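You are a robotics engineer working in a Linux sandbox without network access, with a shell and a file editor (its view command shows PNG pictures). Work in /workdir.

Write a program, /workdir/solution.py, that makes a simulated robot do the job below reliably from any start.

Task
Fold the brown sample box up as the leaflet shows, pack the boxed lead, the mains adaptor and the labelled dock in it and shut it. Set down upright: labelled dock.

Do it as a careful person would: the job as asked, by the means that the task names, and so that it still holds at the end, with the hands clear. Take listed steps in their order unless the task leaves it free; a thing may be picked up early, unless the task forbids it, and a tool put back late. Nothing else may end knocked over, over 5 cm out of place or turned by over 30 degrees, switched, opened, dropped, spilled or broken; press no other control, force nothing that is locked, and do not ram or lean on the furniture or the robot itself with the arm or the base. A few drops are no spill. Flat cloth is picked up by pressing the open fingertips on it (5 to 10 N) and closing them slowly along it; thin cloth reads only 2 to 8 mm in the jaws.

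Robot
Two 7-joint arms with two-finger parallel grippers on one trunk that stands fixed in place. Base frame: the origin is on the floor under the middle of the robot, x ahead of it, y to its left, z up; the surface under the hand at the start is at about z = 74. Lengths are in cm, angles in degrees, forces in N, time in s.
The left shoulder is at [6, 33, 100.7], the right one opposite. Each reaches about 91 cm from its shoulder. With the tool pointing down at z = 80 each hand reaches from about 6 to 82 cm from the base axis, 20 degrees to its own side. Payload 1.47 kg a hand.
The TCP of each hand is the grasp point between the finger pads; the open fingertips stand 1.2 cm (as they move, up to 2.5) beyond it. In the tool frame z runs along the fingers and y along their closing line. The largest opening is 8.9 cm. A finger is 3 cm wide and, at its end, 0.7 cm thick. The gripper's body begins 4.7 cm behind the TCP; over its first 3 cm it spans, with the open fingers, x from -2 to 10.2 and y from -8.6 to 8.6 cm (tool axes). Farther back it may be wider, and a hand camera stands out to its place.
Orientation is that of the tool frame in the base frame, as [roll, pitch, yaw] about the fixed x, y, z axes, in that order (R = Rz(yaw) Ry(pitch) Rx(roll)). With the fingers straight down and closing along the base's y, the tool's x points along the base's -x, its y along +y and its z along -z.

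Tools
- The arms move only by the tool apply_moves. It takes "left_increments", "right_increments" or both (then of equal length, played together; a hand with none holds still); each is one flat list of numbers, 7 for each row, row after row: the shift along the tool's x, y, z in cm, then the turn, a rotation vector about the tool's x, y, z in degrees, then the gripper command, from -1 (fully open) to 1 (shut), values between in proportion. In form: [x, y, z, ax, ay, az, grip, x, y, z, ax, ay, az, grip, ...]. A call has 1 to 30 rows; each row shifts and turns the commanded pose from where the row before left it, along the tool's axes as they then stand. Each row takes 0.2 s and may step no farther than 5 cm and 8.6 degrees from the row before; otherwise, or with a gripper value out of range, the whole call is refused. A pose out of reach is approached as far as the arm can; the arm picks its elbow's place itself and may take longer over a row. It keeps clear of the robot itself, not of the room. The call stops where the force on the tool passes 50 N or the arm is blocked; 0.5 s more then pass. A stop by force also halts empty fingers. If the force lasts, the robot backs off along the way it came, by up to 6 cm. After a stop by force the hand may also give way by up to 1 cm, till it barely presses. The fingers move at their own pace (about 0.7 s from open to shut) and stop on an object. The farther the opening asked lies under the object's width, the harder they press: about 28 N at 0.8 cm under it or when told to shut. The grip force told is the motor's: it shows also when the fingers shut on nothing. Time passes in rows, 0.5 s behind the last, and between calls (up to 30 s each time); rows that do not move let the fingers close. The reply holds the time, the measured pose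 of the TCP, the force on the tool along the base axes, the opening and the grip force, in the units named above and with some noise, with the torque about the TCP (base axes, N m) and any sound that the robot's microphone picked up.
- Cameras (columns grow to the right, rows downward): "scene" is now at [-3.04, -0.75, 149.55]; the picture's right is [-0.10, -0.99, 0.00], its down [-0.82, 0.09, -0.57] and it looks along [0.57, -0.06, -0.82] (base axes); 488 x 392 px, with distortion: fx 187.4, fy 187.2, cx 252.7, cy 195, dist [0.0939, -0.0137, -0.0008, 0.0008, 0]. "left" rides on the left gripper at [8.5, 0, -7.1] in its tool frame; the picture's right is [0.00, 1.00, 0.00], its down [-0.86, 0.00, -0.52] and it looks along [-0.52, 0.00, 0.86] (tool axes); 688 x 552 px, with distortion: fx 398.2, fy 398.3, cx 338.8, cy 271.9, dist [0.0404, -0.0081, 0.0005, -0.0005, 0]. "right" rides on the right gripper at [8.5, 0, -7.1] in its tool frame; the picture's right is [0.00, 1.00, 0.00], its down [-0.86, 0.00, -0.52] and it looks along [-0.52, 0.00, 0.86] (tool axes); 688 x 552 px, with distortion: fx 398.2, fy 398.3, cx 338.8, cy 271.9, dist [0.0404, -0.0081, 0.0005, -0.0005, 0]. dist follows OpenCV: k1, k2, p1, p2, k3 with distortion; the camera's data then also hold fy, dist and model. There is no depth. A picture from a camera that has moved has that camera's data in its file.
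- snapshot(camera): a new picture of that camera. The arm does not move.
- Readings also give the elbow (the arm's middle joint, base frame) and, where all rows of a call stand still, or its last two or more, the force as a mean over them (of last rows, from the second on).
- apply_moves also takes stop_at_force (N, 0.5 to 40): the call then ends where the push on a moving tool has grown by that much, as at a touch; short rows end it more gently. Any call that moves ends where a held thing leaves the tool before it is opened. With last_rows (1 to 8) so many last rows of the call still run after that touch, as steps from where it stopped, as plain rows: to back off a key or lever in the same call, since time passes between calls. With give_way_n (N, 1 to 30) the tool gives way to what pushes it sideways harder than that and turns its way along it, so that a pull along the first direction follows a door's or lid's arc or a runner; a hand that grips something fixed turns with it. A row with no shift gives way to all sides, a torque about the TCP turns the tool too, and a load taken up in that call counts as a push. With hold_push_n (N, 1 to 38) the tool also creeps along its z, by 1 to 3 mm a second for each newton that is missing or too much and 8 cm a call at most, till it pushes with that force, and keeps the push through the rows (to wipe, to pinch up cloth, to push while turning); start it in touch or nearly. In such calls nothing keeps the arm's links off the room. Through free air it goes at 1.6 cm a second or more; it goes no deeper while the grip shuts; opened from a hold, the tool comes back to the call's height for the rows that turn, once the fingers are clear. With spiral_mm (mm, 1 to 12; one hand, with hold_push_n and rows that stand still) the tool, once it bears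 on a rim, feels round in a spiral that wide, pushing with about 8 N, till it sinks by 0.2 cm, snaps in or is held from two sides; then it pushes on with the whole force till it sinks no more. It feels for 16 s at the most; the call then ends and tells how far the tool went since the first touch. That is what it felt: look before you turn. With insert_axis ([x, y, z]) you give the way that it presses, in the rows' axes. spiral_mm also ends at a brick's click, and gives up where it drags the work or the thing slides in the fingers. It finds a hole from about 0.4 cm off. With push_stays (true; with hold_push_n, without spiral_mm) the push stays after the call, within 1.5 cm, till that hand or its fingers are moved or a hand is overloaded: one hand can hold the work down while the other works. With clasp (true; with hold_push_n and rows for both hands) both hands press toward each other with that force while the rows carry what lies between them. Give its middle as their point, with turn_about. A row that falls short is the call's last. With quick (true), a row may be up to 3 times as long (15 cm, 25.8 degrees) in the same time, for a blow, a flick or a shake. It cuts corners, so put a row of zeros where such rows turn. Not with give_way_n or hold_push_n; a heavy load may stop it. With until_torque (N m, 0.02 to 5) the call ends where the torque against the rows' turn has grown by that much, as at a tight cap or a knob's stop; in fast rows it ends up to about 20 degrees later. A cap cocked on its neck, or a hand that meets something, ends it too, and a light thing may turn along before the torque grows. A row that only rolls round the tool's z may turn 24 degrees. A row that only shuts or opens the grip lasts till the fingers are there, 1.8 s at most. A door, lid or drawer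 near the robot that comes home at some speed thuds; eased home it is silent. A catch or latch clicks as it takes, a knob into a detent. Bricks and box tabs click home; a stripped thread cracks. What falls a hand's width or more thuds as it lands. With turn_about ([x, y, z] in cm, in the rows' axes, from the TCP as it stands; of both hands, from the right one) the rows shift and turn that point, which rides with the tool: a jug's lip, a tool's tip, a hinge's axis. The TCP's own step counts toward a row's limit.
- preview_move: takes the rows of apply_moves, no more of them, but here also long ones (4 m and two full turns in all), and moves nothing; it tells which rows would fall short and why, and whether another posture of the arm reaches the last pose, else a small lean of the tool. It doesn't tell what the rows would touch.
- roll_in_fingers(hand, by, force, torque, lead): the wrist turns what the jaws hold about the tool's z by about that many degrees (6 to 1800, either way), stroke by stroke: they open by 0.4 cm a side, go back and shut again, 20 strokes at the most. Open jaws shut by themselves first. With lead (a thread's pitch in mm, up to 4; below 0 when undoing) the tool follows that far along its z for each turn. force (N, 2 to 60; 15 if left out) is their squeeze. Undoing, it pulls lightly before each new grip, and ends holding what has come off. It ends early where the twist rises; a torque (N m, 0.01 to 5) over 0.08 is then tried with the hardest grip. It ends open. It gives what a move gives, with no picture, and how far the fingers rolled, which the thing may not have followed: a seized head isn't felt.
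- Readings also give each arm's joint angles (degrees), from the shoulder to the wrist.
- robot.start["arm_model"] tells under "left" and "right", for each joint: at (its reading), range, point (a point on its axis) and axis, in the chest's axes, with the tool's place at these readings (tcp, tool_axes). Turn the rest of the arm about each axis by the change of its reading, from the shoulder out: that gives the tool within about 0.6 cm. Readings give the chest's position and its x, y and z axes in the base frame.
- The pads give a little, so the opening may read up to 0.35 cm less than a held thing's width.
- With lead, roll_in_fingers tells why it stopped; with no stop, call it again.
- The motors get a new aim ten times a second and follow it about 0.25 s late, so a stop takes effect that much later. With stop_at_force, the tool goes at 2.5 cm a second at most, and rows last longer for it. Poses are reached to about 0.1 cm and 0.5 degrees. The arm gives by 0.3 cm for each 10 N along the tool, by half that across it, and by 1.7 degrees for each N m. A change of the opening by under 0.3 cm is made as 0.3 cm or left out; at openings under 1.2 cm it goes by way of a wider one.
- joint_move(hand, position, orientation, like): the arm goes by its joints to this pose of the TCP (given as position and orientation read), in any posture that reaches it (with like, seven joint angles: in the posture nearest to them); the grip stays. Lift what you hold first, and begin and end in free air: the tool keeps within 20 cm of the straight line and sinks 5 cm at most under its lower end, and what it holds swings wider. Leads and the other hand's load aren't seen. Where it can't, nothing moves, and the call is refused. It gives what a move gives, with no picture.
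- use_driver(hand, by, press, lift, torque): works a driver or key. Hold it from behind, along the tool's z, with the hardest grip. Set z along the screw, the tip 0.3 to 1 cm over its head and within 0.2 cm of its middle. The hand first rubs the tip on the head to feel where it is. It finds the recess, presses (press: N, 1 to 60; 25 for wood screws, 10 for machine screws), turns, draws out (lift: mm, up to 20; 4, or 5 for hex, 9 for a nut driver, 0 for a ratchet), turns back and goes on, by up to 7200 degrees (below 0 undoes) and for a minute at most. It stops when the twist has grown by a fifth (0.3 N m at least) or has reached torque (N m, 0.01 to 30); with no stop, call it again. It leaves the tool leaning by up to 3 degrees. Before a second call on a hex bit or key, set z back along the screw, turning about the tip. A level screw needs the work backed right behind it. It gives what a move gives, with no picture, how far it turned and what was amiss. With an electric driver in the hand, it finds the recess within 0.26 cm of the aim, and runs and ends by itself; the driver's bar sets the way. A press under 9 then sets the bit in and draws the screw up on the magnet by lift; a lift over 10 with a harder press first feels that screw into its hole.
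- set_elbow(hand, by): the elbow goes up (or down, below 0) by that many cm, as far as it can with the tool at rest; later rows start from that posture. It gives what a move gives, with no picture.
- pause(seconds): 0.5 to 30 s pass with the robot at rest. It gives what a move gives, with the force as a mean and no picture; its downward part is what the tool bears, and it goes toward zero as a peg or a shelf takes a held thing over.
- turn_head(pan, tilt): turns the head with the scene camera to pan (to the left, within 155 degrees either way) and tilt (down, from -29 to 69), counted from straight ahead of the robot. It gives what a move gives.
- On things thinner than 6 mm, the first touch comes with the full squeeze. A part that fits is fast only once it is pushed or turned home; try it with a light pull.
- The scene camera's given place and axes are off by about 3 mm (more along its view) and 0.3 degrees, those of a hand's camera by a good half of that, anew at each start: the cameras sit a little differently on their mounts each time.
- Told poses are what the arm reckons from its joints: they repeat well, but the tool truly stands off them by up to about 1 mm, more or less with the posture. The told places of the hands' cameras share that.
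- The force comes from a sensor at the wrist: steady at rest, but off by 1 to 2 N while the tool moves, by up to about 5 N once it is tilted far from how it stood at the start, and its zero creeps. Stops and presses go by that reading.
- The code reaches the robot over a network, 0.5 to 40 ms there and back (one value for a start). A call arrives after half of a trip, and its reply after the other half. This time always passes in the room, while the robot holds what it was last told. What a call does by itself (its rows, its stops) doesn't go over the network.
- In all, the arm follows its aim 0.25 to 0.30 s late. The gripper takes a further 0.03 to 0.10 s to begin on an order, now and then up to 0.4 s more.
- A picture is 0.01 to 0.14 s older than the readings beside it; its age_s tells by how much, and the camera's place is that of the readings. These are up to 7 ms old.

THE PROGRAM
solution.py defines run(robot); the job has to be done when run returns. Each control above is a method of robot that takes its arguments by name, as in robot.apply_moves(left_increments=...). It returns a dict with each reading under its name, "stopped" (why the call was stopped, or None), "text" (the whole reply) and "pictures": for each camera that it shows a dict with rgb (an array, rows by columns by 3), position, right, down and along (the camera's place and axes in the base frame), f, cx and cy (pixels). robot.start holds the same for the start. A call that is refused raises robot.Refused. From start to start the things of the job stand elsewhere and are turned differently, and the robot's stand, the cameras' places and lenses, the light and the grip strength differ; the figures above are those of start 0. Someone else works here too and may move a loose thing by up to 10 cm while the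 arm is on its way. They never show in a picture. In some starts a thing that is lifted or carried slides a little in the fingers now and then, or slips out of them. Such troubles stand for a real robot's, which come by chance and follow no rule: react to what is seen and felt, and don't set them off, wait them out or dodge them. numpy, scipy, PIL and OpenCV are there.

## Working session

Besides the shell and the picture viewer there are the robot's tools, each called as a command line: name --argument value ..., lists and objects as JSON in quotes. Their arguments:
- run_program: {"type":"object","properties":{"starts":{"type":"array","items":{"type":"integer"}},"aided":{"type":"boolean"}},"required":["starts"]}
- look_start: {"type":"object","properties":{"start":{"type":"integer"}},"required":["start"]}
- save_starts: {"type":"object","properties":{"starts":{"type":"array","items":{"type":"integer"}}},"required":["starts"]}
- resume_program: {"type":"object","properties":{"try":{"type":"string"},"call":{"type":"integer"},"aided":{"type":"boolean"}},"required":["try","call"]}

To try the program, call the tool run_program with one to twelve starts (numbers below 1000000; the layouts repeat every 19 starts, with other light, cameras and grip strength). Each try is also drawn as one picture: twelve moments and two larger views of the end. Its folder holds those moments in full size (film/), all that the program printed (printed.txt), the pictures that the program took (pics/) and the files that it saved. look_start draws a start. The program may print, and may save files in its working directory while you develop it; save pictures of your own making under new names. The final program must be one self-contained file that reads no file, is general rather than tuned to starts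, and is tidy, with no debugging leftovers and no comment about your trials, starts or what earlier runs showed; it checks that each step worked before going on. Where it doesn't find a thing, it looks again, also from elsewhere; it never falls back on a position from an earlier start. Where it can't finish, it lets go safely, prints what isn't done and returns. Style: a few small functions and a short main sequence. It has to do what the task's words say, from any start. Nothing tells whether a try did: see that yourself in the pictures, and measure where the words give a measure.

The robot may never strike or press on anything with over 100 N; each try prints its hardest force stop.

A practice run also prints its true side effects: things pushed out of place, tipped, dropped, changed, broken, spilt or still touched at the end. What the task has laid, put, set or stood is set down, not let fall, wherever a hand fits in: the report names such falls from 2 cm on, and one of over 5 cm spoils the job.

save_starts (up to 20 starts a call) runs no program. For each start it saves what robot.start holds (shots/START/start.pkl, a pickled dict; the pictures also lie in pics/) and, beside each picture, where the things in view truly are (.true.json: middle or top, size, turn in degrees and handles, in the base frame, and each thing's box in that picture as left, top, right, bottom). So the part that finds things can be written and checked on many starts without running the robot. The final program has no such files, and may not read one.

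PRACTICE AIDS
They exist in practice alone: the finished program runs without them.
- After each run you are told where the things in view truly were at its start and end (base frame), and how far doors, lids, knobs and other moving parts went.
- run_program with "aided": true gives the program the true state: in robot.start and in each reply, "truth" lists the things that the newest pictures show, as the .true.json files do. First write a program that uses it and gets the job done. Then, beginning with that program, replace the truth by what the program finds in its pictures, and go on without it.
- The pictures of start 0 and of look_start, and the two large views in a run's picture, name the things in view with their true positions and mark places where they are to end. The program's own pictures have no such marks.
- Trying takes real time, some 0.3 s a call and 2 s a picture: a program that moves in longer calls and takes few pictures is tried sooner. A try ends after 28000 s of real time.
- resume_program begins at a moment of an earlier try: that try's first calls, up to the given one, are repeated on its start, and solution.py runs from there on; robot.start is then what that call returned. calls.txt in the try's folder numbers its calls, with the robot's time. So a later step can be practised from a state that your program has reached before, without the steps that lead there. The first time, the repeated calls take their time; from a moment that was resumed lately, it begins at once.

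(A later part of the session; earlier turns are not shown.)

```bash
cd /workdir; cat src/c_arms.py src/d_job.py
```

```text
# ---------------------------------------------------------------- arms

OPEN = 8.89
CLEAR = TABLE + 18              # height of the TCP at which a hand may travel
SHOULDER = {"left": (6, 33, 100.7), "right": (6, -33, 100.7)}
PARK = {"left": ((40, 58, 102), (-36, 0, 0, 90, 0, 85, -36)), "right": ((54, -31, 102), (2, 3, 0, 105, 0, 70, 2))}


def reach(opening):
    """How far the fingertips stand beyond the TCP."""
    return np.sqrt(5.5 ** 2 - (3.5465 - (OPEN - opening) / 2) ** 2) - 2.99


def moved(pose, shift=0, turn=np.eye(3), pivot=0):
    """A pose (position, axes, opening) turned about a pivot and shifted."""
    return pivot + shift + turn @ (pose[0] - pivot), turn @ pose[1], pose[2]


def opened(pose, opening):
    return pose[0], pose[1], opening


def backed(pose, distance):
    return moved(pose, -distance * pose[1][:, 2])


def within_reach(hand, pose):
    """The pose, drawn toward the shoulder as far as the arm's length demands."""
    x, y, z = pose[0] - 25 * pose[1][:, 2] - SHOULDER[hand]
    return moved(pose, np.array([x, y, 0]) * min(np.sqrt((70.5 ** 2 - z ** 2) / (x ** 2 + y ** 2)) - 1, 0))


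def between(start, end, share):
    turn = Rotation.from_matrix(start[1].T @ end[1]).as_rotvec()
    axes = start[1] @ Rotation.from_rotvec(share * turn).as_matrix()
    return start[0] + share * (end[0] - start[0]), axes, start[2] + share * (end[2] - start[2])


def increment(start, end):
    turn = Rotation.from_matrix(start[1].T @ end[1]).as_rotvec(degrees=True)
    return np.r_[start[1].T @ (end[0] - start[0]), turn, np.clip(1 - 2 * end[2] / OPEN, -1, 1)]


class Arms:
    """Moves the hands through poses in the base frame."""

    def __init__(self, robot):
        self.robot, self.reading, self.clicked = robot, dict(robot.start), False
        self.aim = {hand: (*self.measured(hand), OPEN) for hand in PARK}

    def call(self, control, **arguments):
        try:
            reply = getattr(self.robot, control)(**arguments)
        except self.robot.Refused as refusal:
            raise Trouble(f"{control} was refused: {refusal}") from None
        self.reading = {**{k: v for k, v in self.reading.items() if "mean" not in k}, **reply}
        self.clicked |= bool(re.search("heard:.*click", reply["text"]))
        return reply

    def measured(self, hand):
        axes = Rotation.from_euler("xyz", self.reading[hand + "_orientation"], degrees=True).as_matrix()
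        return np.array(self.reading[hand + "_position"], float), axes

    def force(self, hand):
        return np.array(self.reading.get(hand + "_mean force", self.reading[hand + "_force"]), float)

    def holds(self, hand):
        return self.reading[hand + "_finger_force"] > 5 and self.reading[hand + "_opening"] > 0.15

    def sync(self, *hands):
        for hand in hands:
            self.aim[hand] = (*self.measured(hand), self.aim[hand][2])

    def rows(self, frames, step, turn):
        rows, last = [], self.aim
        for frame in frames:
            sizes = [abs(increment(last[hand], pose)) for hand, pose in frame.items()]
            count = int(max(max(np.linalg.norm(s[:3]) / step, np.linalg.norm(s[3:6]) / turn) for s in sizes) - 1e-6) + 1
            rows += [{hand: between(last[hand], pose, (i + 1) / count) for hand, pose in frame.items()} for i in range(count)]
            last = frame
        return rows

    def play(self, frames, step=3.0, turn=8.0, settle=0, carrying=False, **options):
        """Go through frames ({hand: pose}). True where the touch asked for in the options ended the move."""
        rows = self.rows(frames + frames[-1:] * settle, step, turn)
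        while rows:
            hands, poses = list(rows[0]), [self.aim] + rows[:30]
            increments = {hand + "_increments": np.ravel([increment(a[hand], b[hand]) for a, b in zip(poses, poses[1:])]).tolist()
                          for hand in hands}
            reply = self.call("apply_moves", **increments, **options)
            stopped, short = reply["stopped"] or "", re.search(".*out of reach.*", reply["text"])
            row = re.search(r"row (\d+)", stopped)
            done = min(int(row[1]) if row else 30, len(rows), 30)
            self.aim.update(rows[done - 1])
            rows = rows[done:]
            if stopped or short or "hold_push_n" in options:
                self.sync(*hands)
            if "as much as was asked" in stopped:
                return True
            if short or stopped and (carrying or "left the tool" not in stopped):
                raise Trouble(stopped or short[0])
            if stopped:
                rows = self.rows(rows or [poses[-1]], step, turn)
        return False

    def move(self, hand, *poses, **options):
        return self.play([{hand: pose} for pose in poses], **options)

    def grip(self, hand, opening):
        self.move(hand, opened(self.aim[hand], opening), settle=3)

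    def rise(self, hand, height=CLEAR):
        pose, lift = self.aim[hand], height - self.aim[hand][0][2]
        if lift > 2:
            self.move(hand, moved(pose, lift / 2 * Z), within_reach(hand, moved(pose, lift * Z)), settle=1)
            self.sync(hand)

    def travel(self, hand, goal):
        """Up, across and down; a wide turn goes by way of the camera pointing ahead."""
        self.rise(hand)
        start = self.aim[hand]
        over = within_reach(hand, moved(goal, max(start[0][2] - goal[0][2], CLEAR - goal[0][2], 0) * Z))
        via = [((start[0] + over[0]) / 2, down(X), goal[2])] if start[1][:, 0] @ goal[1][:, 0] < -0.3 else []
        self.move(hand, *via, over, goal, step=4, settle=1)

    def swing(self, hand, pose, posture):
        """Go by the joints, in the posture nearest to the given one."""
        angles = Rotation.from_matrix(pose[1]).as_euler("xyz", degrees=True)
        self.call("joint_move", hand=hand, position=pose[0].tolist(), orientation=angles.tolist(), like=list(map(float, posture)))
        self.sync(hand)

    def straddle(self, hand, pose, approach=6.5):
        """Slide the open fingers over an edge of the card."""
        self.travel(hand, backed(pose, approach))
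        if self.move(hand, pose, step=0.5, stop_at_force=8):
            raise Trouble("the fingers came down on the card")

    def press(self, hand, pose, force):
        """Set the fingertips down on what lies just under `pose` and leave them pushing straight down."""
        self.travel(hand, moved(pose, 7 * Z))
        self.move(hand, pose, step=0.5, stop_at_force=10)
        if self.measured(hand)[0][2] > pose[0][2] + 1.5:
            raise Trouble("something is in the fingers' way")
        self.move(hand, self.aim[hand], settle=7 + 8 * (force > 30), hold_push_n=force, push_stays=True, insert_axis=(-self.aim[hand][1][2]).tolist())

    def park(self, *hands):
        for hand in hands:
            if self.holds(hand):
                self.grip(hand, min(self.reading[hand + "_opening"] + 2, OPEN))
            self.rise(hand)
        for hand in hands:
            position, posture = PARK[hand]
            if np.linalg.norm(self.aim[hand][0] - position) > 2:
                self.rise(hand, position[2] - 4)
                self.swing(hand, (np.array(position), down(X)), posture)


# ---------------------------------------------------------------- the robot at the box

class Job(Arms):
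    """The arms together with what is known of the box and the table."""

    def __init__(self, robot):
        super().__init__(robot)
        self.state, self.shapes, self.postures = new_state(), [], []
        self.edge = self.tray = self.tray_end = None

    @property
    def far(self):
        """The sign of v on the side of the box away from the robot."""
        return -np.sign(self.state["yaw"])

    def hand(self, end):
        """The hand at the front (1) or back (-1) end of the box."""
        return "left" if end * self.state["yaw"] > 0 else "right"

    def end(self, hand):
        return 1 if hand == self.hand(1) else -1

    def point(self, point):
        origin, box = placed(self.state)
        return origin + box @ point

    def axis(self, direction):
        return placed(self.state)[1] @ direction

    def pose(self, point, axes, opening=0.0, spot=(0, 0, 0)):
        """The pose that puts `spot` (tool axes, from the middle of the fingertips) at `point` (box axes)."""
        axes = self.axis(axes)
        return self.point(point) - axes @ (spot + reach(opening) * Z), axes, opening

    def finger(self, u, z, lean=0, opening=0.0, forward=0.0):
        """On the centre line, the jaws closing along u, the wrist leaning toward the front."""
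        return self.pose((u, 0, z), rot(Y, lean) @ down(self.far * Y), opening, (0, self.far * forward, 0))

    def view(self, camera):
        view = View(camera, self.call("snapshot", camera=camera)["pictures"][camera])
        view.mask["card"][:, :int(((self.edge or 9) - MAP_CORNER[0]) / MAP_STEP)] = 0
        return view

    def above(self, hand, u, camera=None):
        camera = self.end(hand) * X if camera is None else camera
        self.travel(hand, within_reach(hand, self.pose((u, 0, 24), down(camera))))
        return self.view(hand)

    def fits(self, *views, free=()):
        """Fit the box to the views, trying the shapes that it may have now; a bad fit changes nothing."""
        state = dict(self.state)
        good = fit_box(views, state, [self.postures, self.shapes], free)
        self.state.update(state if good else {})
        return good

    def check(self, *views, free=()):
        if not self.fits(*views, free=free):
            raise Trouble("the box is not where it was")

    def confirm(self):
        """Make sure from the head's camera that nothing has moved the box."""
        state = dict(self.state)
        if not fit_box([self.view("scene")], state, []) or np.linalg.norm(placed(state)[0] - placed(self.state)[0]) > 1.3:
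            raise Trouble("the box is not where it was")

    def look(self, hand, u, camera=None):
        """Measure the box from a hand above it and from the head."""
        self.check(self.above(hand, u, camera), self.view("scene"))

    def survey(self):
        """With the hands out of the way, search the whole table for the box and the tray."""
        self.park("left", "right")
        for pan, tilt in ((8, 55), (25, 50), (-10, 60)):
            self.call("turn_head", pan=pan, tilt=tilt)
            view = self.view("scene")
            self.state = search_box(view, self.state, self.postures, range(0, 360, 5) if self.edge is None else range(-40, 41, 5))
            marks = table_marks(view)
            if marks and self.fits(view):
                self.edge, self.tray, self.tray_end = marks
                return
        raise Trouble("the box or the tray is not to be seen")

    def insist(self, action, tries=3):
        """Repeat an action till it tells that its result shows; after trouble, find the box anew."""
        for attempt in range(tries):
            try:
                if action(attempt):
                    return
                trouble = Trouble("it does not stay as it should")
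            except Trouble as error:
                trouble = error
                self.survey()
                self.play([{hand: opened(self.aim[hand], OPEN) for hand in PARK}], settle=3)
            print("Not yet:", trouble)
        raise trouble

    def station(self, name):
        """Where the middle of the base is to lie, so that the hands reach and the card stays off the tray."""
        lid_to_tray = self.state["yaw"] > 0
        near = max(48, self.edge + 21.5)
        y = max(25, self.tray_end + 40) if lid_to_tray else max(21, self.tray_end + 26)
        lid_x, pack_x = max(43.5 if lid_to_tray else 47, self.edge + 19.5), max(43, self.edge + 7)
        lid_y, pack_y = (y + 3.5, max(64 - pack_x, self.tray_end + 34)) if lid_to_tray else (self.tray_end + 18,) * 2
        return np.array({"near": (near, y), "work": (min(near, 53, self.edge + 24), y), "lid": (lid_x, lid_y), "pack": (pack_x, pack_y)}[name])

    def astray(self, station, slack=1):
        """The shift and the turn that would bring the box to a station; None if it is there."""
        shift = np.r_[self.station(station) - (self.state["x"], self.state["y"]), 0]
        turn = 90 * np.sign(self.state["yaw"]) - self.state["yaw"]
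        return (shift, turn) if max(abs(shift[0]) / 1.4, abs(shift[1]) / 2, abs(turn) / 4) > slack else None

    def drag(self, hands, shift, turn, **options):
        middle = self.point((0, 0, 0))
        frames = [{hand: moved(self.aim[hand], share * shift, rot(Z, share * turn), middle) for hand in hands}
                  for share in np.linspace(0, 1, 7)[1:]]
        self.play(frames, step=0.7, turn=2, settle=1, **options)
        self.state.update(x=middle[0] + shift[0], y=middle[1] + shift[1], yaw=self.state["yaw"] + turn)

    def touch(self, end):
        """Press on one end of the card, as far out as the hand reaches and the table bears it."""
        def overreach(u):
            place = self.point((u, 0, 0))[:2]
            return max(self.edge + 4 - place[0], 0) + max(np.linalg.norm(place - SHOULDER[self.hand(end)][:2]) - 64, 0)
        places = (-34, -29, -24, -19) if end < 0 else (19, 12, 5, -2) if self.state["front"] < 5 else (-2,)
        self.pin(self.hand(end), self.finger(min(places, key=overreach), 0.8, 15 * end), 12)

    def slide_to(self, station, slack=1):
        """Draw the card over the table, a fingertip on each of its ends."""
        for _ in range(4):
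            if not (way := self.astray(station, slack)):
                return
            self.touch(1)
            self.touch(-1)
            self.confirm()
            self.drag(PARK, *way, hold_push_n=12)
            self.survey()
        raise Trouble("the card does not slide to its place")

    def tipped(self, pose, angle):
        """A pose turned about the crease of the back wall, as the base rises."""
        return moved(pose, turn=rot(self.axis(Y), -angle), pivot=self.point((-8.65, 0, HALF)))

    def take_front_wall(self):
        """Pinch the double front wall with the left hand and set the base flat."""
        self.park("right")
        self.look("left", 5 * self.end("left"))
        grip, tilt = self.finger(8.3, 2.5, opening=3.5), self.state["base"]
        self.straddle("left", self.tipped(grip, tilt))
        self.grip("left", 0.3)
        if not 0.5 < self.reading["left_opening"] < 1.6:
            raise Trouble("the front wall is not in the fingers")
        self.move("left", *[self.tipped(opened(grip, 0.3), angle) for angle in np.linspace(tilt, 0, 5)], step=1.5)
        self.state["base"] = 0

    def carry_to(self, station, flat=False):
        """Move the standing box by its front wall."""
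        for _ in range(3):
            if not self.astray(station) and not (flat and self.state["base"] > 2):
                return
            self.take_front_wall()
            if way := self.astray(station):
                self.drag(["left"], *way)
            self.grip("left", 3)
            self.survey()
        raise Trouble("the box does not come to its place")

    def pin(self, hand, pose, force):
        """Press with one hand, the other making room first."""
        other = self.hand(-self.end(hand))
        if self.end(other) * self.axis(X) @ (self.aim[other][0] - pose[0]) < 18:
            self.park(other)
        self.press(hand, pose, force)

    def hold(self, hand, u, force, v=0):
        """Pin the card to the table, leaning away from the other hand."""
        end = self.end(hand)
        self.pin(hand, self.pose((u, v, 0.7), rot(Y, 30 * end) @ down(end * X), spot=(1.6, 0, 0)), force)


class Panel:
    """A panel that lies on the table, worked by the back of the shut fingers."""

    def __init__(self, job, hand, crease, outward, length):
        self.job, self.hand, self.crease, self.outward, self.length = job, hand, np.array([*crease, 0]), outward, length
        self.axes = down(job.end(hand) * X if outward[1] else job.far * Y)
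        self.back = -0.6 * np.sign(self.axes[:, 1] @ outward) * Y

    def at(self, r, z):
        return self.job.pose(self.crease + r * self.outward + z * Z, self.axes, spot=self.back)

    def arc(self, angle):
        """The pose that holds the panel at this angle: by its edge while it is low, later by its face."""
        if angle < 90:
            r, z = self.length * cs(angle)
            return self.at(r + HALF + 0.3, max(0.5, z - 2.4))
        return self.at(*((0, HALF) + min(5, self.length - 0.6) * cs(angle) + HALF * cs(angle - 90)))

    def corner(self, side):
        position, axes, _ = self.job.aim[self.hand]
        return position + axes @ (self.back + 1.6 * side * X + reach(0) * Z)

    def prise(self, push=10):
        """Push on the edge, rock the finger so that a corner gets under it, and lift till the crease gives."""
        job, hand = self.job, self.hand
        outward, along = job.axis(self.outward), job.axis(self.axes[:, 0])
        swivel = np.cross(along, outward)
        corner = job.point(self.crease + (self.length + 0.9) * self.outward) - 1.6 * along
        start = moved(self.at(self.length + 0.9, 0.5), turn=rot(swivel, 5), pivot=corner)
        job.travel(hand, moved(start, 7 * Z))
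        if job.move(hand, start, step=0.5, stop_at_force=8):
            raise Trouble("something is in the fingers' way")
        job.move(hand, start, settle=1)
        zero = job.force(hand)
        on_table = {"hold_push_n": float(np.clip(4 + zero[2], 1, 8))}
        job.move(hand, moved(start, -0.4 * Z), step=0.15, settle=1)
        job.move(hand, job.aim[hand], settle=3, **on_table)
        for stroke in range(8):
            felt = job.force(hand) - zero
            lack = push - (felt @ outward - 0.4 * felt[2])
            if lack < 1.5:
                break
            job.move(hand, moved(job.aim[hand], -(min(0.6, 0.06 * lack) if stroke else 0.9) * outward), step=0.1, settle=1, **on_table)
        job.move(hand, moved(job.aim[hand], 0.1 * Z, rot(np.cross(Z, along), 10), self.corner(1)), turn=2.5)
        job.move(hand, moved(job.aim[hand], 0.1 * Z + 0.25 * outward, rot(swivel, -10), self.corner(-1)), turn=2.5)
        first = np.degrees(0.6 / self.length)
        shifts = [self.length * (cs(angle) - cs(first)) @ np.array([outward, Z]) for angle in np.linspace(first, 53, 16)[1:]]
        job.move(hand, *[moved(job.aim[hand], shift) for shift in shifts], step=0.6)
        job.move(hand, moved(job.aim[hand], 4 * outward), step=1, settle=1)
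        job.sync(hand)

    def sweep(self, top):
        """Get behind the lifted edge and push the panel up to `top`."""
        job, hand = self.job, self.hand
        job.travel(hand, self.at(self.length + 1, 1.2))
        job.move(hand, *map(self.arc, np.arange(25, top, 5)), self.arc(top), step=1, settle=2)

    def fold(self, top):
        """Bend the panel past where it is to rest, let the crease take, and draw the finger off."""
        self.sweep(top)
        self.job.call("pause", seconds=5)
        self.job.move(self.hand, *map(self.arc, np.linspace(top, 90, 4)), self.at(2, 6), self.at(2, 11), step=2)
```

```bash
cd /workdir; cat src/e_steps.py src/f_pack.py; cat extra.py; cat dev.py; cat mk.py
```

```text
# ---------------------------------------------------------------- folding

def uncover(job):
    """If a cloth lies over one end of the blank, hold the cloth still and draw the blank out from under it."""
    spot = cloth_spot(job.view("scene"), job.state)
    if spot is None:
        return
    end = -1 if job.axis(X)[:2] @ (spot - job.point((0, 0, 0))[:2]) > 0 else 1
    room = min(solid[..., 1].min() for solid in box_solids(job.state)) - job.tray_end - 1
    job.press(job.hand(-end), (np.array([*spot, TABLE + 4.5]), rot(Y, -20) @ down(X), 0.0), 8)
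    job.press(job.hand(end), job.finger(10 if end > 0 else -22, 0.8, 25 * end), 12)
    job.drag([job.hand(end)], min(room, 17) * end * job.axis(X), 0, hold_push_n=12)
    job.survey()


def find_box(job):
    """Find the blank, lay it along the table's edge and learn from it how the cameras sit."""
    def action(_):
        job.slide_to("near")
        views = [job.view("scene")]
        for hand, u in zip(PARK, (2, -22) if job.state["yaw"] > 0 else (-14, 14)):
            views += [job.above(hand, u, camera) for camera in (X, job.far * Y, -X)]
            job.park(hand)
        job.check(*views, free={(camera, i): error for camera in MOUNT_ERROR for i, error in enumerate(MOUNT_ERROR[camera])})
        return True
    job.survey()
    uncover(job)
    job.insist(action)


def bend(job, name, panel, prepare, top, wanted, along=()):
    """Prise a flat panel up and fold it, farther each time, till it rests at the wanted angle."""
    def action(attempt):
        prepare()
        job.look(panel.hand, panel.crease[0])
        if job.state[name] < 10:
            panel.prise()
        panel.fold(top + min(2 * max(wanted + 2 - job.state[name], 0), 8) * (job.state[name] > 45))
        job.look(panel.hand, panel.crease[0])
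        return job.state[name] >= wanted - 2 * attempt
    job.shapes = [{name: angle, **{other: -15 * (angle > 70) for other in along}} for angle in (0, 20, 40, 55, 70, 80, 90)]
    job.insist(action, 4)


def fold_sides(job):
    end = job.end("left")
    for s, station in ((-job.far, "near"), (job.far, "work")):
        def prepare():
            job.slide_to(station)
            job.hold("right", -5 * end, 26)
        panel = Panel(job, "left", (3 * end, 11.15 * s), s * Y, 6.35)
        bend(job, ("side", s), panel, prepare, 160, 85, [("ear", e, s) for e in (1, -1)])


def fold_ear(job, e, s, station):
    """Take an ear between the fingers from above and swing it in."""
    def fork(angle, height, opening):
        """The farther the swing, the more the fingers lean in, or the ear would lever its side wall out."""
        swing = np.clip((angle - 40) / 80, 0, 1)
        up, lean = (np.array([0, *(cs(job.state["side", s] * (1 - swing) + end * swing) * (s, 1))]) for end in (90, 97))
        tip = (8.32 * e, 11.15 * s, HALF) + 4 * rot(up, -e * s * angle) @ (e * X) + height * up
        camera = -s * job.far * rot(lean, -e * s * angle) @ (e * X)
        return job.pose(tip, np.c_[camera, np.cross(camera, lean), -lean], opening)

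    def action(_):
        job.slide_to(station, 1.5)
        job.hold("right", -28 if job.state["yaw"] > 0 else 20, 15, -6 * s)
        job.look("left", 5 * e, e * X)
        angle = min(job.state["ear", e, s], 60)
        job.straddle("left", fork(angle, 3.5, 5.5), 5.5)
        job.move("left", fork(angle, 3.5, 0.6), settle=4)
        job.move("left", *[fork(a, 3.5, 0.6) for a in np.linspace(angle, 145, 22)], settle=2)
        job.call("pause", seconds=6)
        job.move("left", *[fork(a, 3.5, 0.6) for a in np.linspace(145, 83, 9)], fork(83, 3.5, 2), fork(83, 11, 2), step=2)
        job.state["ear", e, s] = 83
        job.look("left", 5 * e, e * X)
        return job.state["ear", e, s] > 60
    job.shapes = [{("ear", e, s): angle} for angle in (83, *range(-50, 40, 8))]
    job.insist(action)


def fold_ears(job):
    for s, station in ((job.far, "work"), (-job.far, "near")):
        for e in (job.end("left"), job.end("right")):
            fold_ear(job, e, s, station)


def roll_inner_wall(job, hand):
    """With one finger outside the front wall, roll the inner wall down with the other."""
    def outside(angle):
        return job.finger(*((8.65, HALF) + 5.1 * cs(angle) + HALF * cs(angle - 90)), 48, 8.8, 4.4)

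    def rolled(angle):
        (u, z), lean = (7.9, 6.4) + (4 + (angle - 180) / 33) * cs(angle) + HALF * cs(angle - 90), (245 - angle) / 3.3
        opening = (8.9 - u) / cs(lean)[0]
        return job.finger(8.9, z - opening * cs(lean)[1], lean, opening, opening / 2)

    start = min(job.state["front"], 60) - 12
    job.travel(hand, backed(outside(start), 9))
    job.move(hand, outside(start), step=1.5)
    over = [job.finger(8.95, 5.1, lean, 5.8, 2.9) for lean in (48, 48, 48, 48, 30)]
    job.move(hand, *map(outside, np.linspace(start, 88, 12)), *over, step=0.5, turn=3, settle=1)
    jammed = job.move(hand, *map(rolled, range(180, 246, 5)), step=0.2, turn=2, settle=1, stop_at_force=18)
    if jammed or job.reading[hand + "_opening"] > 4.8:
        raise Trouble("the inner wall catches on the ears")


def press_tabs(job, hand):
    """Pinch the double wall low down, leaning out a while to lift the tabs over the floor, and press them home with the palm."""
    def slanted(z, opening):
        return job.pose((8.3, 2 * job.far, z), rot(X, 30 * job.far) @ down(job.far * Y), opening)

    stages = ((3.0, 0), (2.5, 4), (2.0, 8), (1.5, 11), (1.2, 5), (0.9, 0))
    pinch = [opened(job.finger(8.85, 0.9, lean, opening, opening / 2), max(opening - 0.9, 0)) for opening, lean in stages]
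    job.move(hand, *pinch, step=0.08, turn=1, settle=8)
    job.grip(hand, 0.95)
    job.move(hand, job.finger(8.35, 2.6, 0, 0.95), slanted(2.4, 0.95), step=0.5, turn=4, settle=1)
    job.move(hand, slanted(1.7, 0.95), slanted(1.7, 0.45), step=0.3, settle=3)
    for _ in range(16):
        if job.clicked:
            break
        force, along = job.force(hand), job.axis(Y)
        shift = 0.04 * (force @ along) * along - np.clip((43 - np.linalg.norm(force)) / 45, 0, 0.4) * Z
        job.move(hand, moved(job.aim[hand], shift), step=0.15, settle=2)
    job.move(hand, slanted(1.7, 0.45), slanted(1.7, 3), settle=3)


def seat_wall_top(job):
    job.pin(job.hand(1), job.finger(7.9, 7.3), 38)
    job.rise(job.hand(1))


def fold_front(job):
    hand = job.hand(1)
    panel = Panel(job, hand, (8.65, 0), X, 12.95)

    def prepare():
        job.slide_to("work", 3)
        job.hold(job.hand(-1), -4, 24)
        job.look(hand, 14)

    def raise_wall(_):
        prepare()
        if job.state["front"] < 5:
            panel.prise()
        panel.sweep(80)
        circle = [job.finger(*((8.6, 6.6) + 5 * cs(angle))) for angle in range(90, 227, 8)]
        job.move(hand, *circle, step=0.4, settle=10, stop_at_force=20)
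        reached = np.argmin([np.linalg.norm(pose[0] - job.aim[hand][0]) for pose in circle])
        job.move(hand, *circle[reached::-2], job.finger(14, 13), step=1.5)
        job.look(hand, 14)
        return job.state["front"] > 35 and job.state["top"] + job.state["inner"] > 55

    def roll(attempt):
        if attempt:
            prepare()
        if job.state["front"] < 80:
            roll_inner_wall(job, hand)
        else:
            job.straddle(hand, job.finger(8.95, 2.5, 0, 3.2, 1.6))
        press_tabs(job, hand)
        job.look(hand, 8)
        return job.state["front"] > 80 and (job.clicked or attempt > 2)

    stages = ((0, 0, 0), (10, 5, 0), (45, 8, 4), (52, 31, 55), (52, 37, 70), (90, 80, 100))
    job.shapes = [dict(zip(("front", "top", "inner"), angles)) for angles in stages]
    job.insist(raise_wall)
    job.clicked = False
    job.insist(roll, 4)
    seat_wall_top(job)
    job.state.update(front=90, top=90, inner=90)


def fold_back(job):
    """Tip the box back by its front wall, so that the table bends the back wall up."""
    def action(_):
        job.take_front_wall()
        tipped = [job.tipped(job.aim["left"], angle) for angle in range(0, 81, 5)]
        job.move("left", *tipped, step=1.5)
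        job.call("pause", seconds=4)
        job.move("left", *tipped[::-1], step=1.5, settle=1)
        job.grip("left", 3)
        job.survey()
        return job.state["back"] > 6
    job.shapes = []
    job.postures = [{"base": tipped * angle, "back": angle} for tipped in (0, 1) for angle in (0.1, 6, 12, 18, 25, 33)]
    job.insist(action)


def bend_lid(job):
    """Bend the flap and the wings while the front hand pins the lid."""
    def pin(station, u, lean):
        job.carry_to(station)
        job.pin(job.hand(1), job.finger(u, 0.8, lean), 25)

    hand = job.hand(-1)
    bend(job, "flap", Panel(job, hand, (-31.26, 0), -X, 5.44), lambda: pin("lid", -23, 40), 102, 52)
    for s, station in ((-job.far, "lid"), (job.far, "pack")):
        bend(job, ("wing", s), Panel(job, hand, (-25.2, 10.7 * s), s * Y, 5.6), lambda: pin(station, -17.5, 25), 158, 87)


# ---------------------------------------------------------------- packing

def hover(job, pose):
    """Bring the right hand to a pose with its elbow kept in, away from whatever stands beside the table."""
    tuck, camera = np.clip(1.5 * (pose[0][0] - 46), -25, 25), np.degrees(np.arctan2(pose[1][1, 0], pose[1][0, 0]))
    job.swing("right", within_reach("right", pose), (tuck, 0, -tuck, 120, 0, 55, -camera))


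def sight(job, item):
    """Look for an item with the right hand's camera; if it shows, note where it lies."""
    found, match = fit_item(job.view("right"), job.state, item)
    item.update({key: found[key] for key in ("x", "y", "yaw") if match > 0.55})
    return match > 0.55


def grasp_pose(item, height):
    camera, opening = np.r_[cs((item["yaw"] + 65) % 180 - 65), 0], item["width"] + 2.1
    return np.array([item["x"], item["y"], TABLE + height + reach(item["width"])]), down(camera), opening


def locate(job, item):
    """Search the tray, the box and the table between them, and end over the item with the jaws square to it."""
    box = job.point((0, 0, 0))[:2]
    for x, y in (job.tray, box - (0, 4), (job.tray + box) / 2, job.tray + (10, 6), job.tray + (-6, 6)):
        job.park("right")
        job.grip("right", OPEN)
        hover(job, (np.array([x, y, TABLE + 28]), rot(Y, -20) @ down(X), OPEN))
        if sight(job, item):
            for _ in range(3):
                place = np.array([item["x"], item["y"]])
                hover(job, grasp_pose(item, 17))
                if not sight(job, item):
                    break
                if np.linalg.norm(place - (item["x"], item["y"])) < 1.5:
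                    return
    raise Trouble("it is not to be seen")


def pick(job, item):
    job.move("right", grasp_pose(item, 8))
    if job.move("right", grasp_pose(item, 0.65), step=0.5, stop_at_force=5) and job.aim["right"][0][2] > grasp_pose(item, 1.2)[0][2]:
        raise Trouble("the fingers came down on something")
    job.grip("right", item["width"] - item["squeeze"])
    if not job.holds("right"):
        job.grip("right", 1.5)
    if not job.holds("right"):
        raise Trouble("the fingers missed it")


def set_down(job, goal):
    """Lower what the right hand holds till it stands, and let go."""
    if not job.move("right", moved(goal, 1.2 * Z), step=0.5, stop_at_force=4, carrying=True):
        job.move("right", moved(goal, -0.6 * Z), step=0.12, stop_at_force=3, carrying=True)
    job.grip("right", job.reading["right_opening"] + 1.4)


def carry(job, goal):
    """Take what the right hand holds over the card to its place; after trouble, take it back."""
    start = job.aim["right"]
    corners = np.vstack([solid.reshape(-1, 3) for solid in box_solids(job.state)])
    lift = (corners[corners[:, 1] < job.state["y"] + 12, 2].max() - TABLE + 1.5) * Z
    try:
        job.move("right", moved(start, lift), moved(goal, lift), step=2, turn=6, settle=1, carrying=True)
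        job.confirm()
    except Trouble:
        if job.holds("right"):
            job.move("right", moved(start, lift), step=2, turn=6, carrying=True)
            set_down(job, start)
        raise
    set_down(job, goal)


def pack_item(job, item):
    def action(_):
        job.carry_to("pack", flat=True)
        locate(job, item)
        pick(job, item)
        u, beyond = item["place"]
        goal = job.pose((u, job.far * beyond, 0.6), down(job.end("left") * X), job.aim["right"][2])
        carry(job, goal)
        job.rise("right", goal[0][2] + 17)
        return sight(job, item) and np.linalg.norm(goal[0][:2] - (item["x"], item["y"])) < 2
    job.insist(action, 5)


def pack(job):
    job.shapes = []
    job.survey()
    for item in ITEMS.values():
        pack_item(job, {**item, "x": job.tray[0], "y": job.tray[1], "yaw": 0.0})


# ---------------------------------------------------------------- shutting

def raise_lid(job):
    """Swing the lid up by its near wing, so that it comes to rest high enough for a finger to get under it."""
    hand, s = job.hand(-1), -job.far
    job.park(job.hand(1))
    job.look(hand, -22)
    flat = job.pose((-22.4, s * (10.7 + 3.4 * cs(job.state["wing", s])[0]), 3.6), rot(Y, -50) @ down(X))
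    at = lambda angle, opening: opened(job.tipped(flat, -angle), opening)
    rest = job.state["back"]
    job.straddle(hand, at(rest, 4), 8)
    job.grip(hand, 0)
    job.move(hand, *[at(angle, 0) for angle in np.linspace(rest, 78, 16)], step=1.5)
    job.call("pause", seconds=3)
    job.move(hand, *[at(angle, 0) for angle in np.linspace(78, 32, 11)], step=1.5)
    job.grip(hand, 3)
    job.move(hand, backed(job.aim[hand], 14))


def close_lid(job):
    """The back hand turns the lid over; the front hand keeps the box from sliding and tucks the flap in."""
    front, back = job.hand(1), job.hand(-1)

    def ahead(u, z):
        return job.pose((u, 0, z), rot(Y, 30) @ down(X), 7, (-1.6, 0, 0))

    def behind(wall, lid, along, lean=55):
        point = (-8.65, HALF) + 6.3 * cs(180 - wall) + along * cs(180 - wall - lid) + HALF * cs(270 - wall - lid)
        return job.finger(*point, -lean, forward=0.6)

    def on_flap(lid, flap, along):
        return ahead(*((-8.65, 6.45) + 16.31 * cs(90 - lid) + along * cs(90 - lid - flap) + HALF * cs(180 - lid - flap)))

    job.travel(front, ahead(13, 5.3))
    job.move(front, ahead(8.9, 5.3), step=1)
    job.travel(back, job.finger(-35, 9, -47, forward=0.6))
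    job.move(back, job.finger(-34, 2.7, -47, forward=0.6), job.finger(-29, 2.7, -47, forward=0.6), step=1.5)
    job.move(back, *[behind(wall, 0, 14, 47) for wall in np.linspace(15, 55, 6)],
             *[behind(wall, 0, along) for wall, along in np.linspace((55, 14), (90, 6), 7)], step=1.2, settle=1)
    job.move(back, *[behind(91, lid, 6 + max(lid - 36, 0) / 10) for lid in range(5, 56, 5)], step=0.4, settle=1)
    job.move(front, ahead(12.5, 5.5), ahead(12.5, 15.5), on_flap(60, 35, 4.3), step=2, settle=1)
    tuck = ((60, 58, 4.3), (61, 70, 4.1), (62, 82, 3.9), (63, 94, 3.7), (65, 105, 3.5), (70, 105, 3.3), (75, 105, 3.1))
    job.play([{front: on_flap(*stage), back: behind(91, stage[0] - 3, 2 + stage[0] / 10)} for stage in tuck], step=0.25, settle=2)
    job.move(front, ahead(12, 9), ahead(12, 5.3), ahead(9, 5.3), step=1.5)
    if job.move(back, *[behind(91, lid, 9.5 + (lid - 72) / 4.5, 55 - (lid - 72) / 1.2) for lid in (78, 83, 87, 89)], step=0.3, stop_at_force=14):
        raise Trouble("the lid catches on something")
    job.move(back, job.aim[back], settle=15, hold_push_n=12, insert_axis=(-job.aim[back][1][2]).tolist())
    job.rise(back)
    job.move(front, ahead(14, 6))
    job.park(back)


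def shut(job):
    def action(_):
        if job.state["back"] < 18:
            raise_lid(job)
        job.park(job.hand(-1))
        job.look(job.hand(1), 5)
        if job.state["back"] < 12:
            return False
        close_lid(job)
        job.look(job.hand(1), 5)
        return job.state["lid"] > 84
    job.postures = [{"base": 0, "back": back, "lid": lid, "flap": 87 if lid > 80 else 60} for back, lid in
                    ((90, 91), (90, 75), (88, 58), (75, 45), (60, 30), (45, 20), (33, 0), (25, 0), (18, 0), (12, 0), (5, 0))]
    job.insist(action, 4)
    seat_wall_top(job)
    job.survey()
    if job.state["lid"] < 80:
        raise Trouble("the lid has sprung open")


STEPS = {"finding the blank": find_box, "folding the sides": fold_sides, "folding the ears": fold_ears,
         "folding the front wall": fold_front, "folding the back wall": fold_back,
         "bending the flap and the wings": bend_lid, "packing": pack, "shutting the lid": shut}


def run(robot):
    job, left_to_do = Job(robot), list(STEPS)
    try:
        for name, step in STEPS.items():
            step(job)
            left_to_do.remove(name)
        print("The box is folded, packed and shut.")
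    except Trouble as trouble:
        print(f"Not done: {', '.join(left_to_do)} ({trouble}).")
        with contextlib.suppress(Trouble):
            job.park("left", "right")

def shirt_test(job):
    n = int(os.getcwd().split("start")[-1])
    def end():
        job.rise("left"); job.view("scene"); job.call("turn_head", pan=30, tilt=45); job.view("scene")
    if n % 19 == 5:
        job.park("left"); job.grip("left", 0)
        if n == 5:
            job.press("left", (np.array([72.5, 52.8, TABLE + 3]), down(-Y), 0.0), 5)
            job.move("left", moved(job.aim["left"], -7.5 * Y), step=0.7, hold_push_n=5)
        else:
            job.grip("left", 6)
            p = (np.array([72, 62, TABLE + 7.5]), rot(Y, -15) @ down(X), 6)
            job.travel("left", p); job.grip("left", 0)
            job.move("left", moved(job.aim["left"], 2 * Z), moved(job.aim["left"], -7 * X + 2 * Z), moved(job.aim["left"], -7 * X - 1 * Z), step=1)
            job.grip("left", 5)
        return end()
    job.survey()
    view = job.view("scene"); state = job.state
    card = view.silhouette(box_solids(state), state)
    covered = tidied(card * (view.mask["cool"] > view.mask["mat"]), 19, 1)
    covered[:, :int((40 - MAP_CORNER[0]) / MAP_STEP)] = 0
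    pts = np.argwhere(covered)[:, ::-1] * MAP_STEP + MAP_CORNER
    mid = pts.mean(0); grip = job.point((12, 0, 0))[:2]
    d = (grip - mid) / np.linalg.norm(grip - mid)
    front = mid + d * ((pts - mid) @ d).max()
    log("covered", len(pts) * MAP_STEP ** 2, mid, "d", d, "front", front, "depth", np.ptp(pts @ d), "width", np.ptp(pts @ (d[1], -d[0])))
    D = np.r_[d, 0]
    pinch = n < 30 or n % 19 == 9
    at = lambda s, z, w: (np.array([*(front + s * d), TABLE + z + reach(w)]), down(D), w)
    job.travel("left", at(-2.5, 10, OPEN) if pinch else at(2, 4, 5))
    job.grip("right", 0)
    job.travel("right", job.finger(12, 2, 6))
    job.move("right", job.finger(12, -0.5, 6), step=0.3, settle=1)
    if pinch:
        job.move("left", at(-2.5, 1.3, OPEN), step=0.5, stop_at_force=5)
        z = job.aim["left"][0][2] - TABLE - reach(OPEN)
        job.move("left", *[at(-2.5, z + 0.2, w) for w in (7.5, 6, 4.5, 3, 1.5, 0, 0, 0, 0)])
    else:
        job.move("left", at(2, 0.6, 5), step=0.3, stop_at_force=2)
        job.move("left", moved(job.aim["left"], 0.15 * Z))
    job.view("left")
    for k in range(5):
        job.move("left", moved(job.aim["left"], -3.5 * D), step=0.6, settle=1)
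        job.play([{h: moved(job.aim[h], 3.5 * D) for h in PARK}], step=0.7, settle=1)
    job.view("left")
    if pinch: job.grip("left", 4)
    end()


# ================================================================ development wrapper (not in the final file)
import os, pickle, sys, time, traceback
np.set_printoptions(precision=1, suppress=True, linewidth=200)
LOG = open("log.txt", "w", buffering=1)
TRUE = {"side": "%s side", "wing": "%s lid wing", "front": "front wall", "top": "wall top", "inner": "inner wall",
        "back": "back wall", "lid": "lid", "flap": "lid flap"}
def true_name(k):
    lr = lambda s: "right" if s > 0 else "left"
    if isinstance(k, str): return TRUE.get(k)
    if k[0] == "ear": return f"{lr(k[2])} {'front' if k[1] > 0 else 'back'} ear"
    return TRUE[k[0]] % lr(k[1])
def short(k): return k[:2] if isinstance(k, str) else k[0][0] + "".join("+" if x > 0 else "-" for x in k[1:])
def log(*a): print(*a, file=LOG)
def where():
    f, n = sys._getframe(), []
    while f: n.append(f.f_code.co_name); f = f.f_back
    skip = ("play", "move", "insist", "action", "run", "<module>", "<lambda>", "call", "where", "control", "dev_insist", "_run", "dev_fits", "<listcomp>", "dev_main")
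    n = n[:n.index("run")] if "run" in n else n
    return "<".join([x for x in n if x not in skip][:3])
class Proxy:
    def __init__(s, robot, n):
        s.robot, s.start, s.Refused, s.n, s.T, s.t = robot, robot.start, robot.Refused, n, {}, 0
        s.note(robot.start)
    def note(s, r):
        t = r.get("truth", []); t = t if isinstance(t, list) else t["things"]
        for x in t: s.T[x["name"].replace("brown sample box ", "")] = x
        s.t = r.get("t", s.t)
    def changes(s):
        out, seen = [], s.__dict__.setdefault("seen", {})
        for k in PANELS:
            t = s.T.get(true_name(k), {}).get("now")
            if t is not None and abs(t - seen.get(k, 0)) >= 1: seen[k] = t; out.append(f"{short(k)}={t:.0f}")
        for k, t in s.T.items():
            if "now" not in t and "centre" in t:
                p = np.array([*t["centre"], t.get("yaw", 0), t.get("tilt", 0)])
                if k not in seen: seen[k] = p
                if max(abs(p - seen[k]) / (0.4, 0.4, 0.4, 3, 3)) > 1: seen[k] = p; out.append(f"{k.split()[-1]}{p}")
        return "{" + " ".join(out) + "}" if out else ""
    def __getattr__(s, name):
        def control(**k):
            try: r = getattr(s.robot, name)(**k)
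            except s.Refused as e:
                log("REFUSED", name, where(), e); raise
            s.n += 1; s.note(r)
            w = where(); hands = [h for h in PARK if h + "_increments" in k or k.get("hand") == h]
            txt = " ".join(f"{h[0]}{np.array(r[h + '_position'])} F{np.array(r.get(h + '_mean force', r[h + '_force']))} w{r[h + '_opening']:.1f}/{r[h + '_finger_force']:.0f}"
                           + (f" q{np.round(r[h + '_joint angles']).astype(int)} e{np.array(r[h + '_elbow'])}" if name != "apply_moves" or w.startswith("travel") else "") for h in hands)
            odd = [l for l in r.get("text", "").split("\n") if l and not l.startswith(("t:", "left_", "right_", "chest", "head", "stopped", "STOPPED", "stops so far", "truth", "taken")) and "joints allow" not in l]
            log(f"{s.n} {s.t:.0f}s {name[:5]} {k.get('camera', '')} {where()} {txt}", s.changes(), "STOP " + r["stopped"] if r.get("stopped") else "", "!! " + " | ".join(odd)[:300] if odd else "")
            return r
        return control
def compare(job, state):
    T = job.robot.T; b = T.get("brown sample box")
    out = f"({state['x']:.1f},{state['y']:.1f},{state['yaw']:.1f})"
    if b: out += f" err({state['x'] - b['centre'][0]:.1f},{state['y'] - b['centre'][1]:.1f},{wrap(state['yaw'] - b['yaw'] + 90):.1f}) tilt {state['base']:.0f}/{b['tilt']}"
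    for k in PANELS:
        if k == "base": continue
        t = T.get(true_name(k), {}).get("now")
        if abs(state[k]) > 0.5 or t and abs(t) > 1.5: out += f" {short(k)}={state[k]:.0f}" + (f"/{t:.0f}" if t is not None else "")
    return out
_fit_box, _refine, _insist, _fit_item, _run = fit_box, refine, Job.insist, fit_item, run
JOB, FITTED = [], []
def refine(*a):
    FITTED.append(_refine(*a)); return FITTED[-1]
def fit_box(views, state, doubts, free=()):
    before, t0 = dict(state), time.time()
    good = _fit_box(views, state, doubts, free)
    job = JOB[0]
    pickle.dump(dict(before=before, after=state, doubts=doubts, free=free, views=[v.n for v in views], truth=job.robot.T), open(f"fit_{job.robot.n:03d}.pkl", "wb"))
    log("   FIT" if good else "   BADFIT", f"{FITTED[-1]:.0f}cm {time.time() - t0:.1f}s", compare(job, state))
    if free: log("   mounts", np.round(100 * np.array([state[k] for k in dict(free)])).astype(int))
    return good
def fit_item(view, box, state):
    pickle.dump(dict(box=box, item=state, view=view.n, truth=JOB[0].robot.T), open(f"item_{JOB[0].robot.n:03d}.pkl", "wb"))
    state, score = _fit_item(view, box, state)
    name = [k for k in ITEMS if ITEMS[k]["colour"] == state["colour"]][0]; t = JOB[0].robot.T.get(name)
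    log("   ITEM", name, f"score {score:.2f} ({state['x']:.1f},{state['y']:.1f},{state['yaw']:.0f})", t and (t["centre"], t["yaw"], t["tilt"]))
    return state, score
_view = Job.view
def dev_view(job, camera):
    v = _view(job, camera); v.n = (job.robot.n, camera); return v
Job.view = dev_view
def checkpoint(job, tag):
    data = {k: v for k, v in vars(job).items() if k not in ("robot", "reading")}
    pickle.dump(data, open(f"cp_{job.robot.n:03d}.pkl", "wb")); log(f"== CP {job.robot.n} {tag}")
def dev_insist(job, action, *a):
    checkpoint(job, where()); return _insist(job, action, *a)
Job.insist = dev_insist
_print = print
def print(*a, **k):
    _print(*a, **k)
    if "file" not in k: _print("## ", *a, file=LOG)
    if a and a[0] == "Not yet:":
        FAILS.append(1)
        if len(FAILS) >= MAXFAIL: raise RuntimeError("too many")
FAILS, MAXFAIL = [], 7
def run(robot):
    log(os.getcwd(), sys.argv, [k for k in robot.start if "left" not in k and "right" not in k])
    job = Job(Proxy(robot, RESUME_CALL)); JOB.append(job)
    if RESUME: vars(job).update(pickle.loads(RESUME))
    try:
        for step in PLAN():
            checkpoint(job, "STEP " + step.__name__); step(job)
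        print("DONE")
    except Trouble as trouble:
        print("TROUBLE", trouble); log(traceback.format_exc()[-900:])
    except Exception:
        print(traceback.format_exc()[-300:]); log(traceback.format_exc()[-1500:])
    checkpoint(job, "END")
    for c in ("scene",): job.view(c)
    print(f"t={job.robot.t:.0f} calls={job.robot.n}", compare(job, job.state))
"""mk.py final | mk.py PLAN_EXPR [run_dir call]  -> solution.py"""
import sys,glob
src=''.join(open(f).read() for f in sorted(glob.glob('src/*.py')))
if sys.argv[1]!='final':
    call,data=0,None
    if len(sys.argv)>2:
        call=int(sys.argv[3]); data=open(glob.glob(f'runs/{sys.argv[2]}*/cp_{call:03d}.pkl')[0],'rb').read()
    plan=sys.argv[1]
    if ':' in plan and 'lambda' not in plan: plan=f'list(STEPS.values())[{plan}]'
    extra=open('extra.py').read() if glob.glob('extra.py') else ''
    src+=open('dev.py').read()+extra+f'\nRESUME_CALL, RESUME = {call}, {data!r}\nPLAN = lambda: {plan}\n'
compile(src,'solution.py','exec'); open('solution.py','w').write(src)
```

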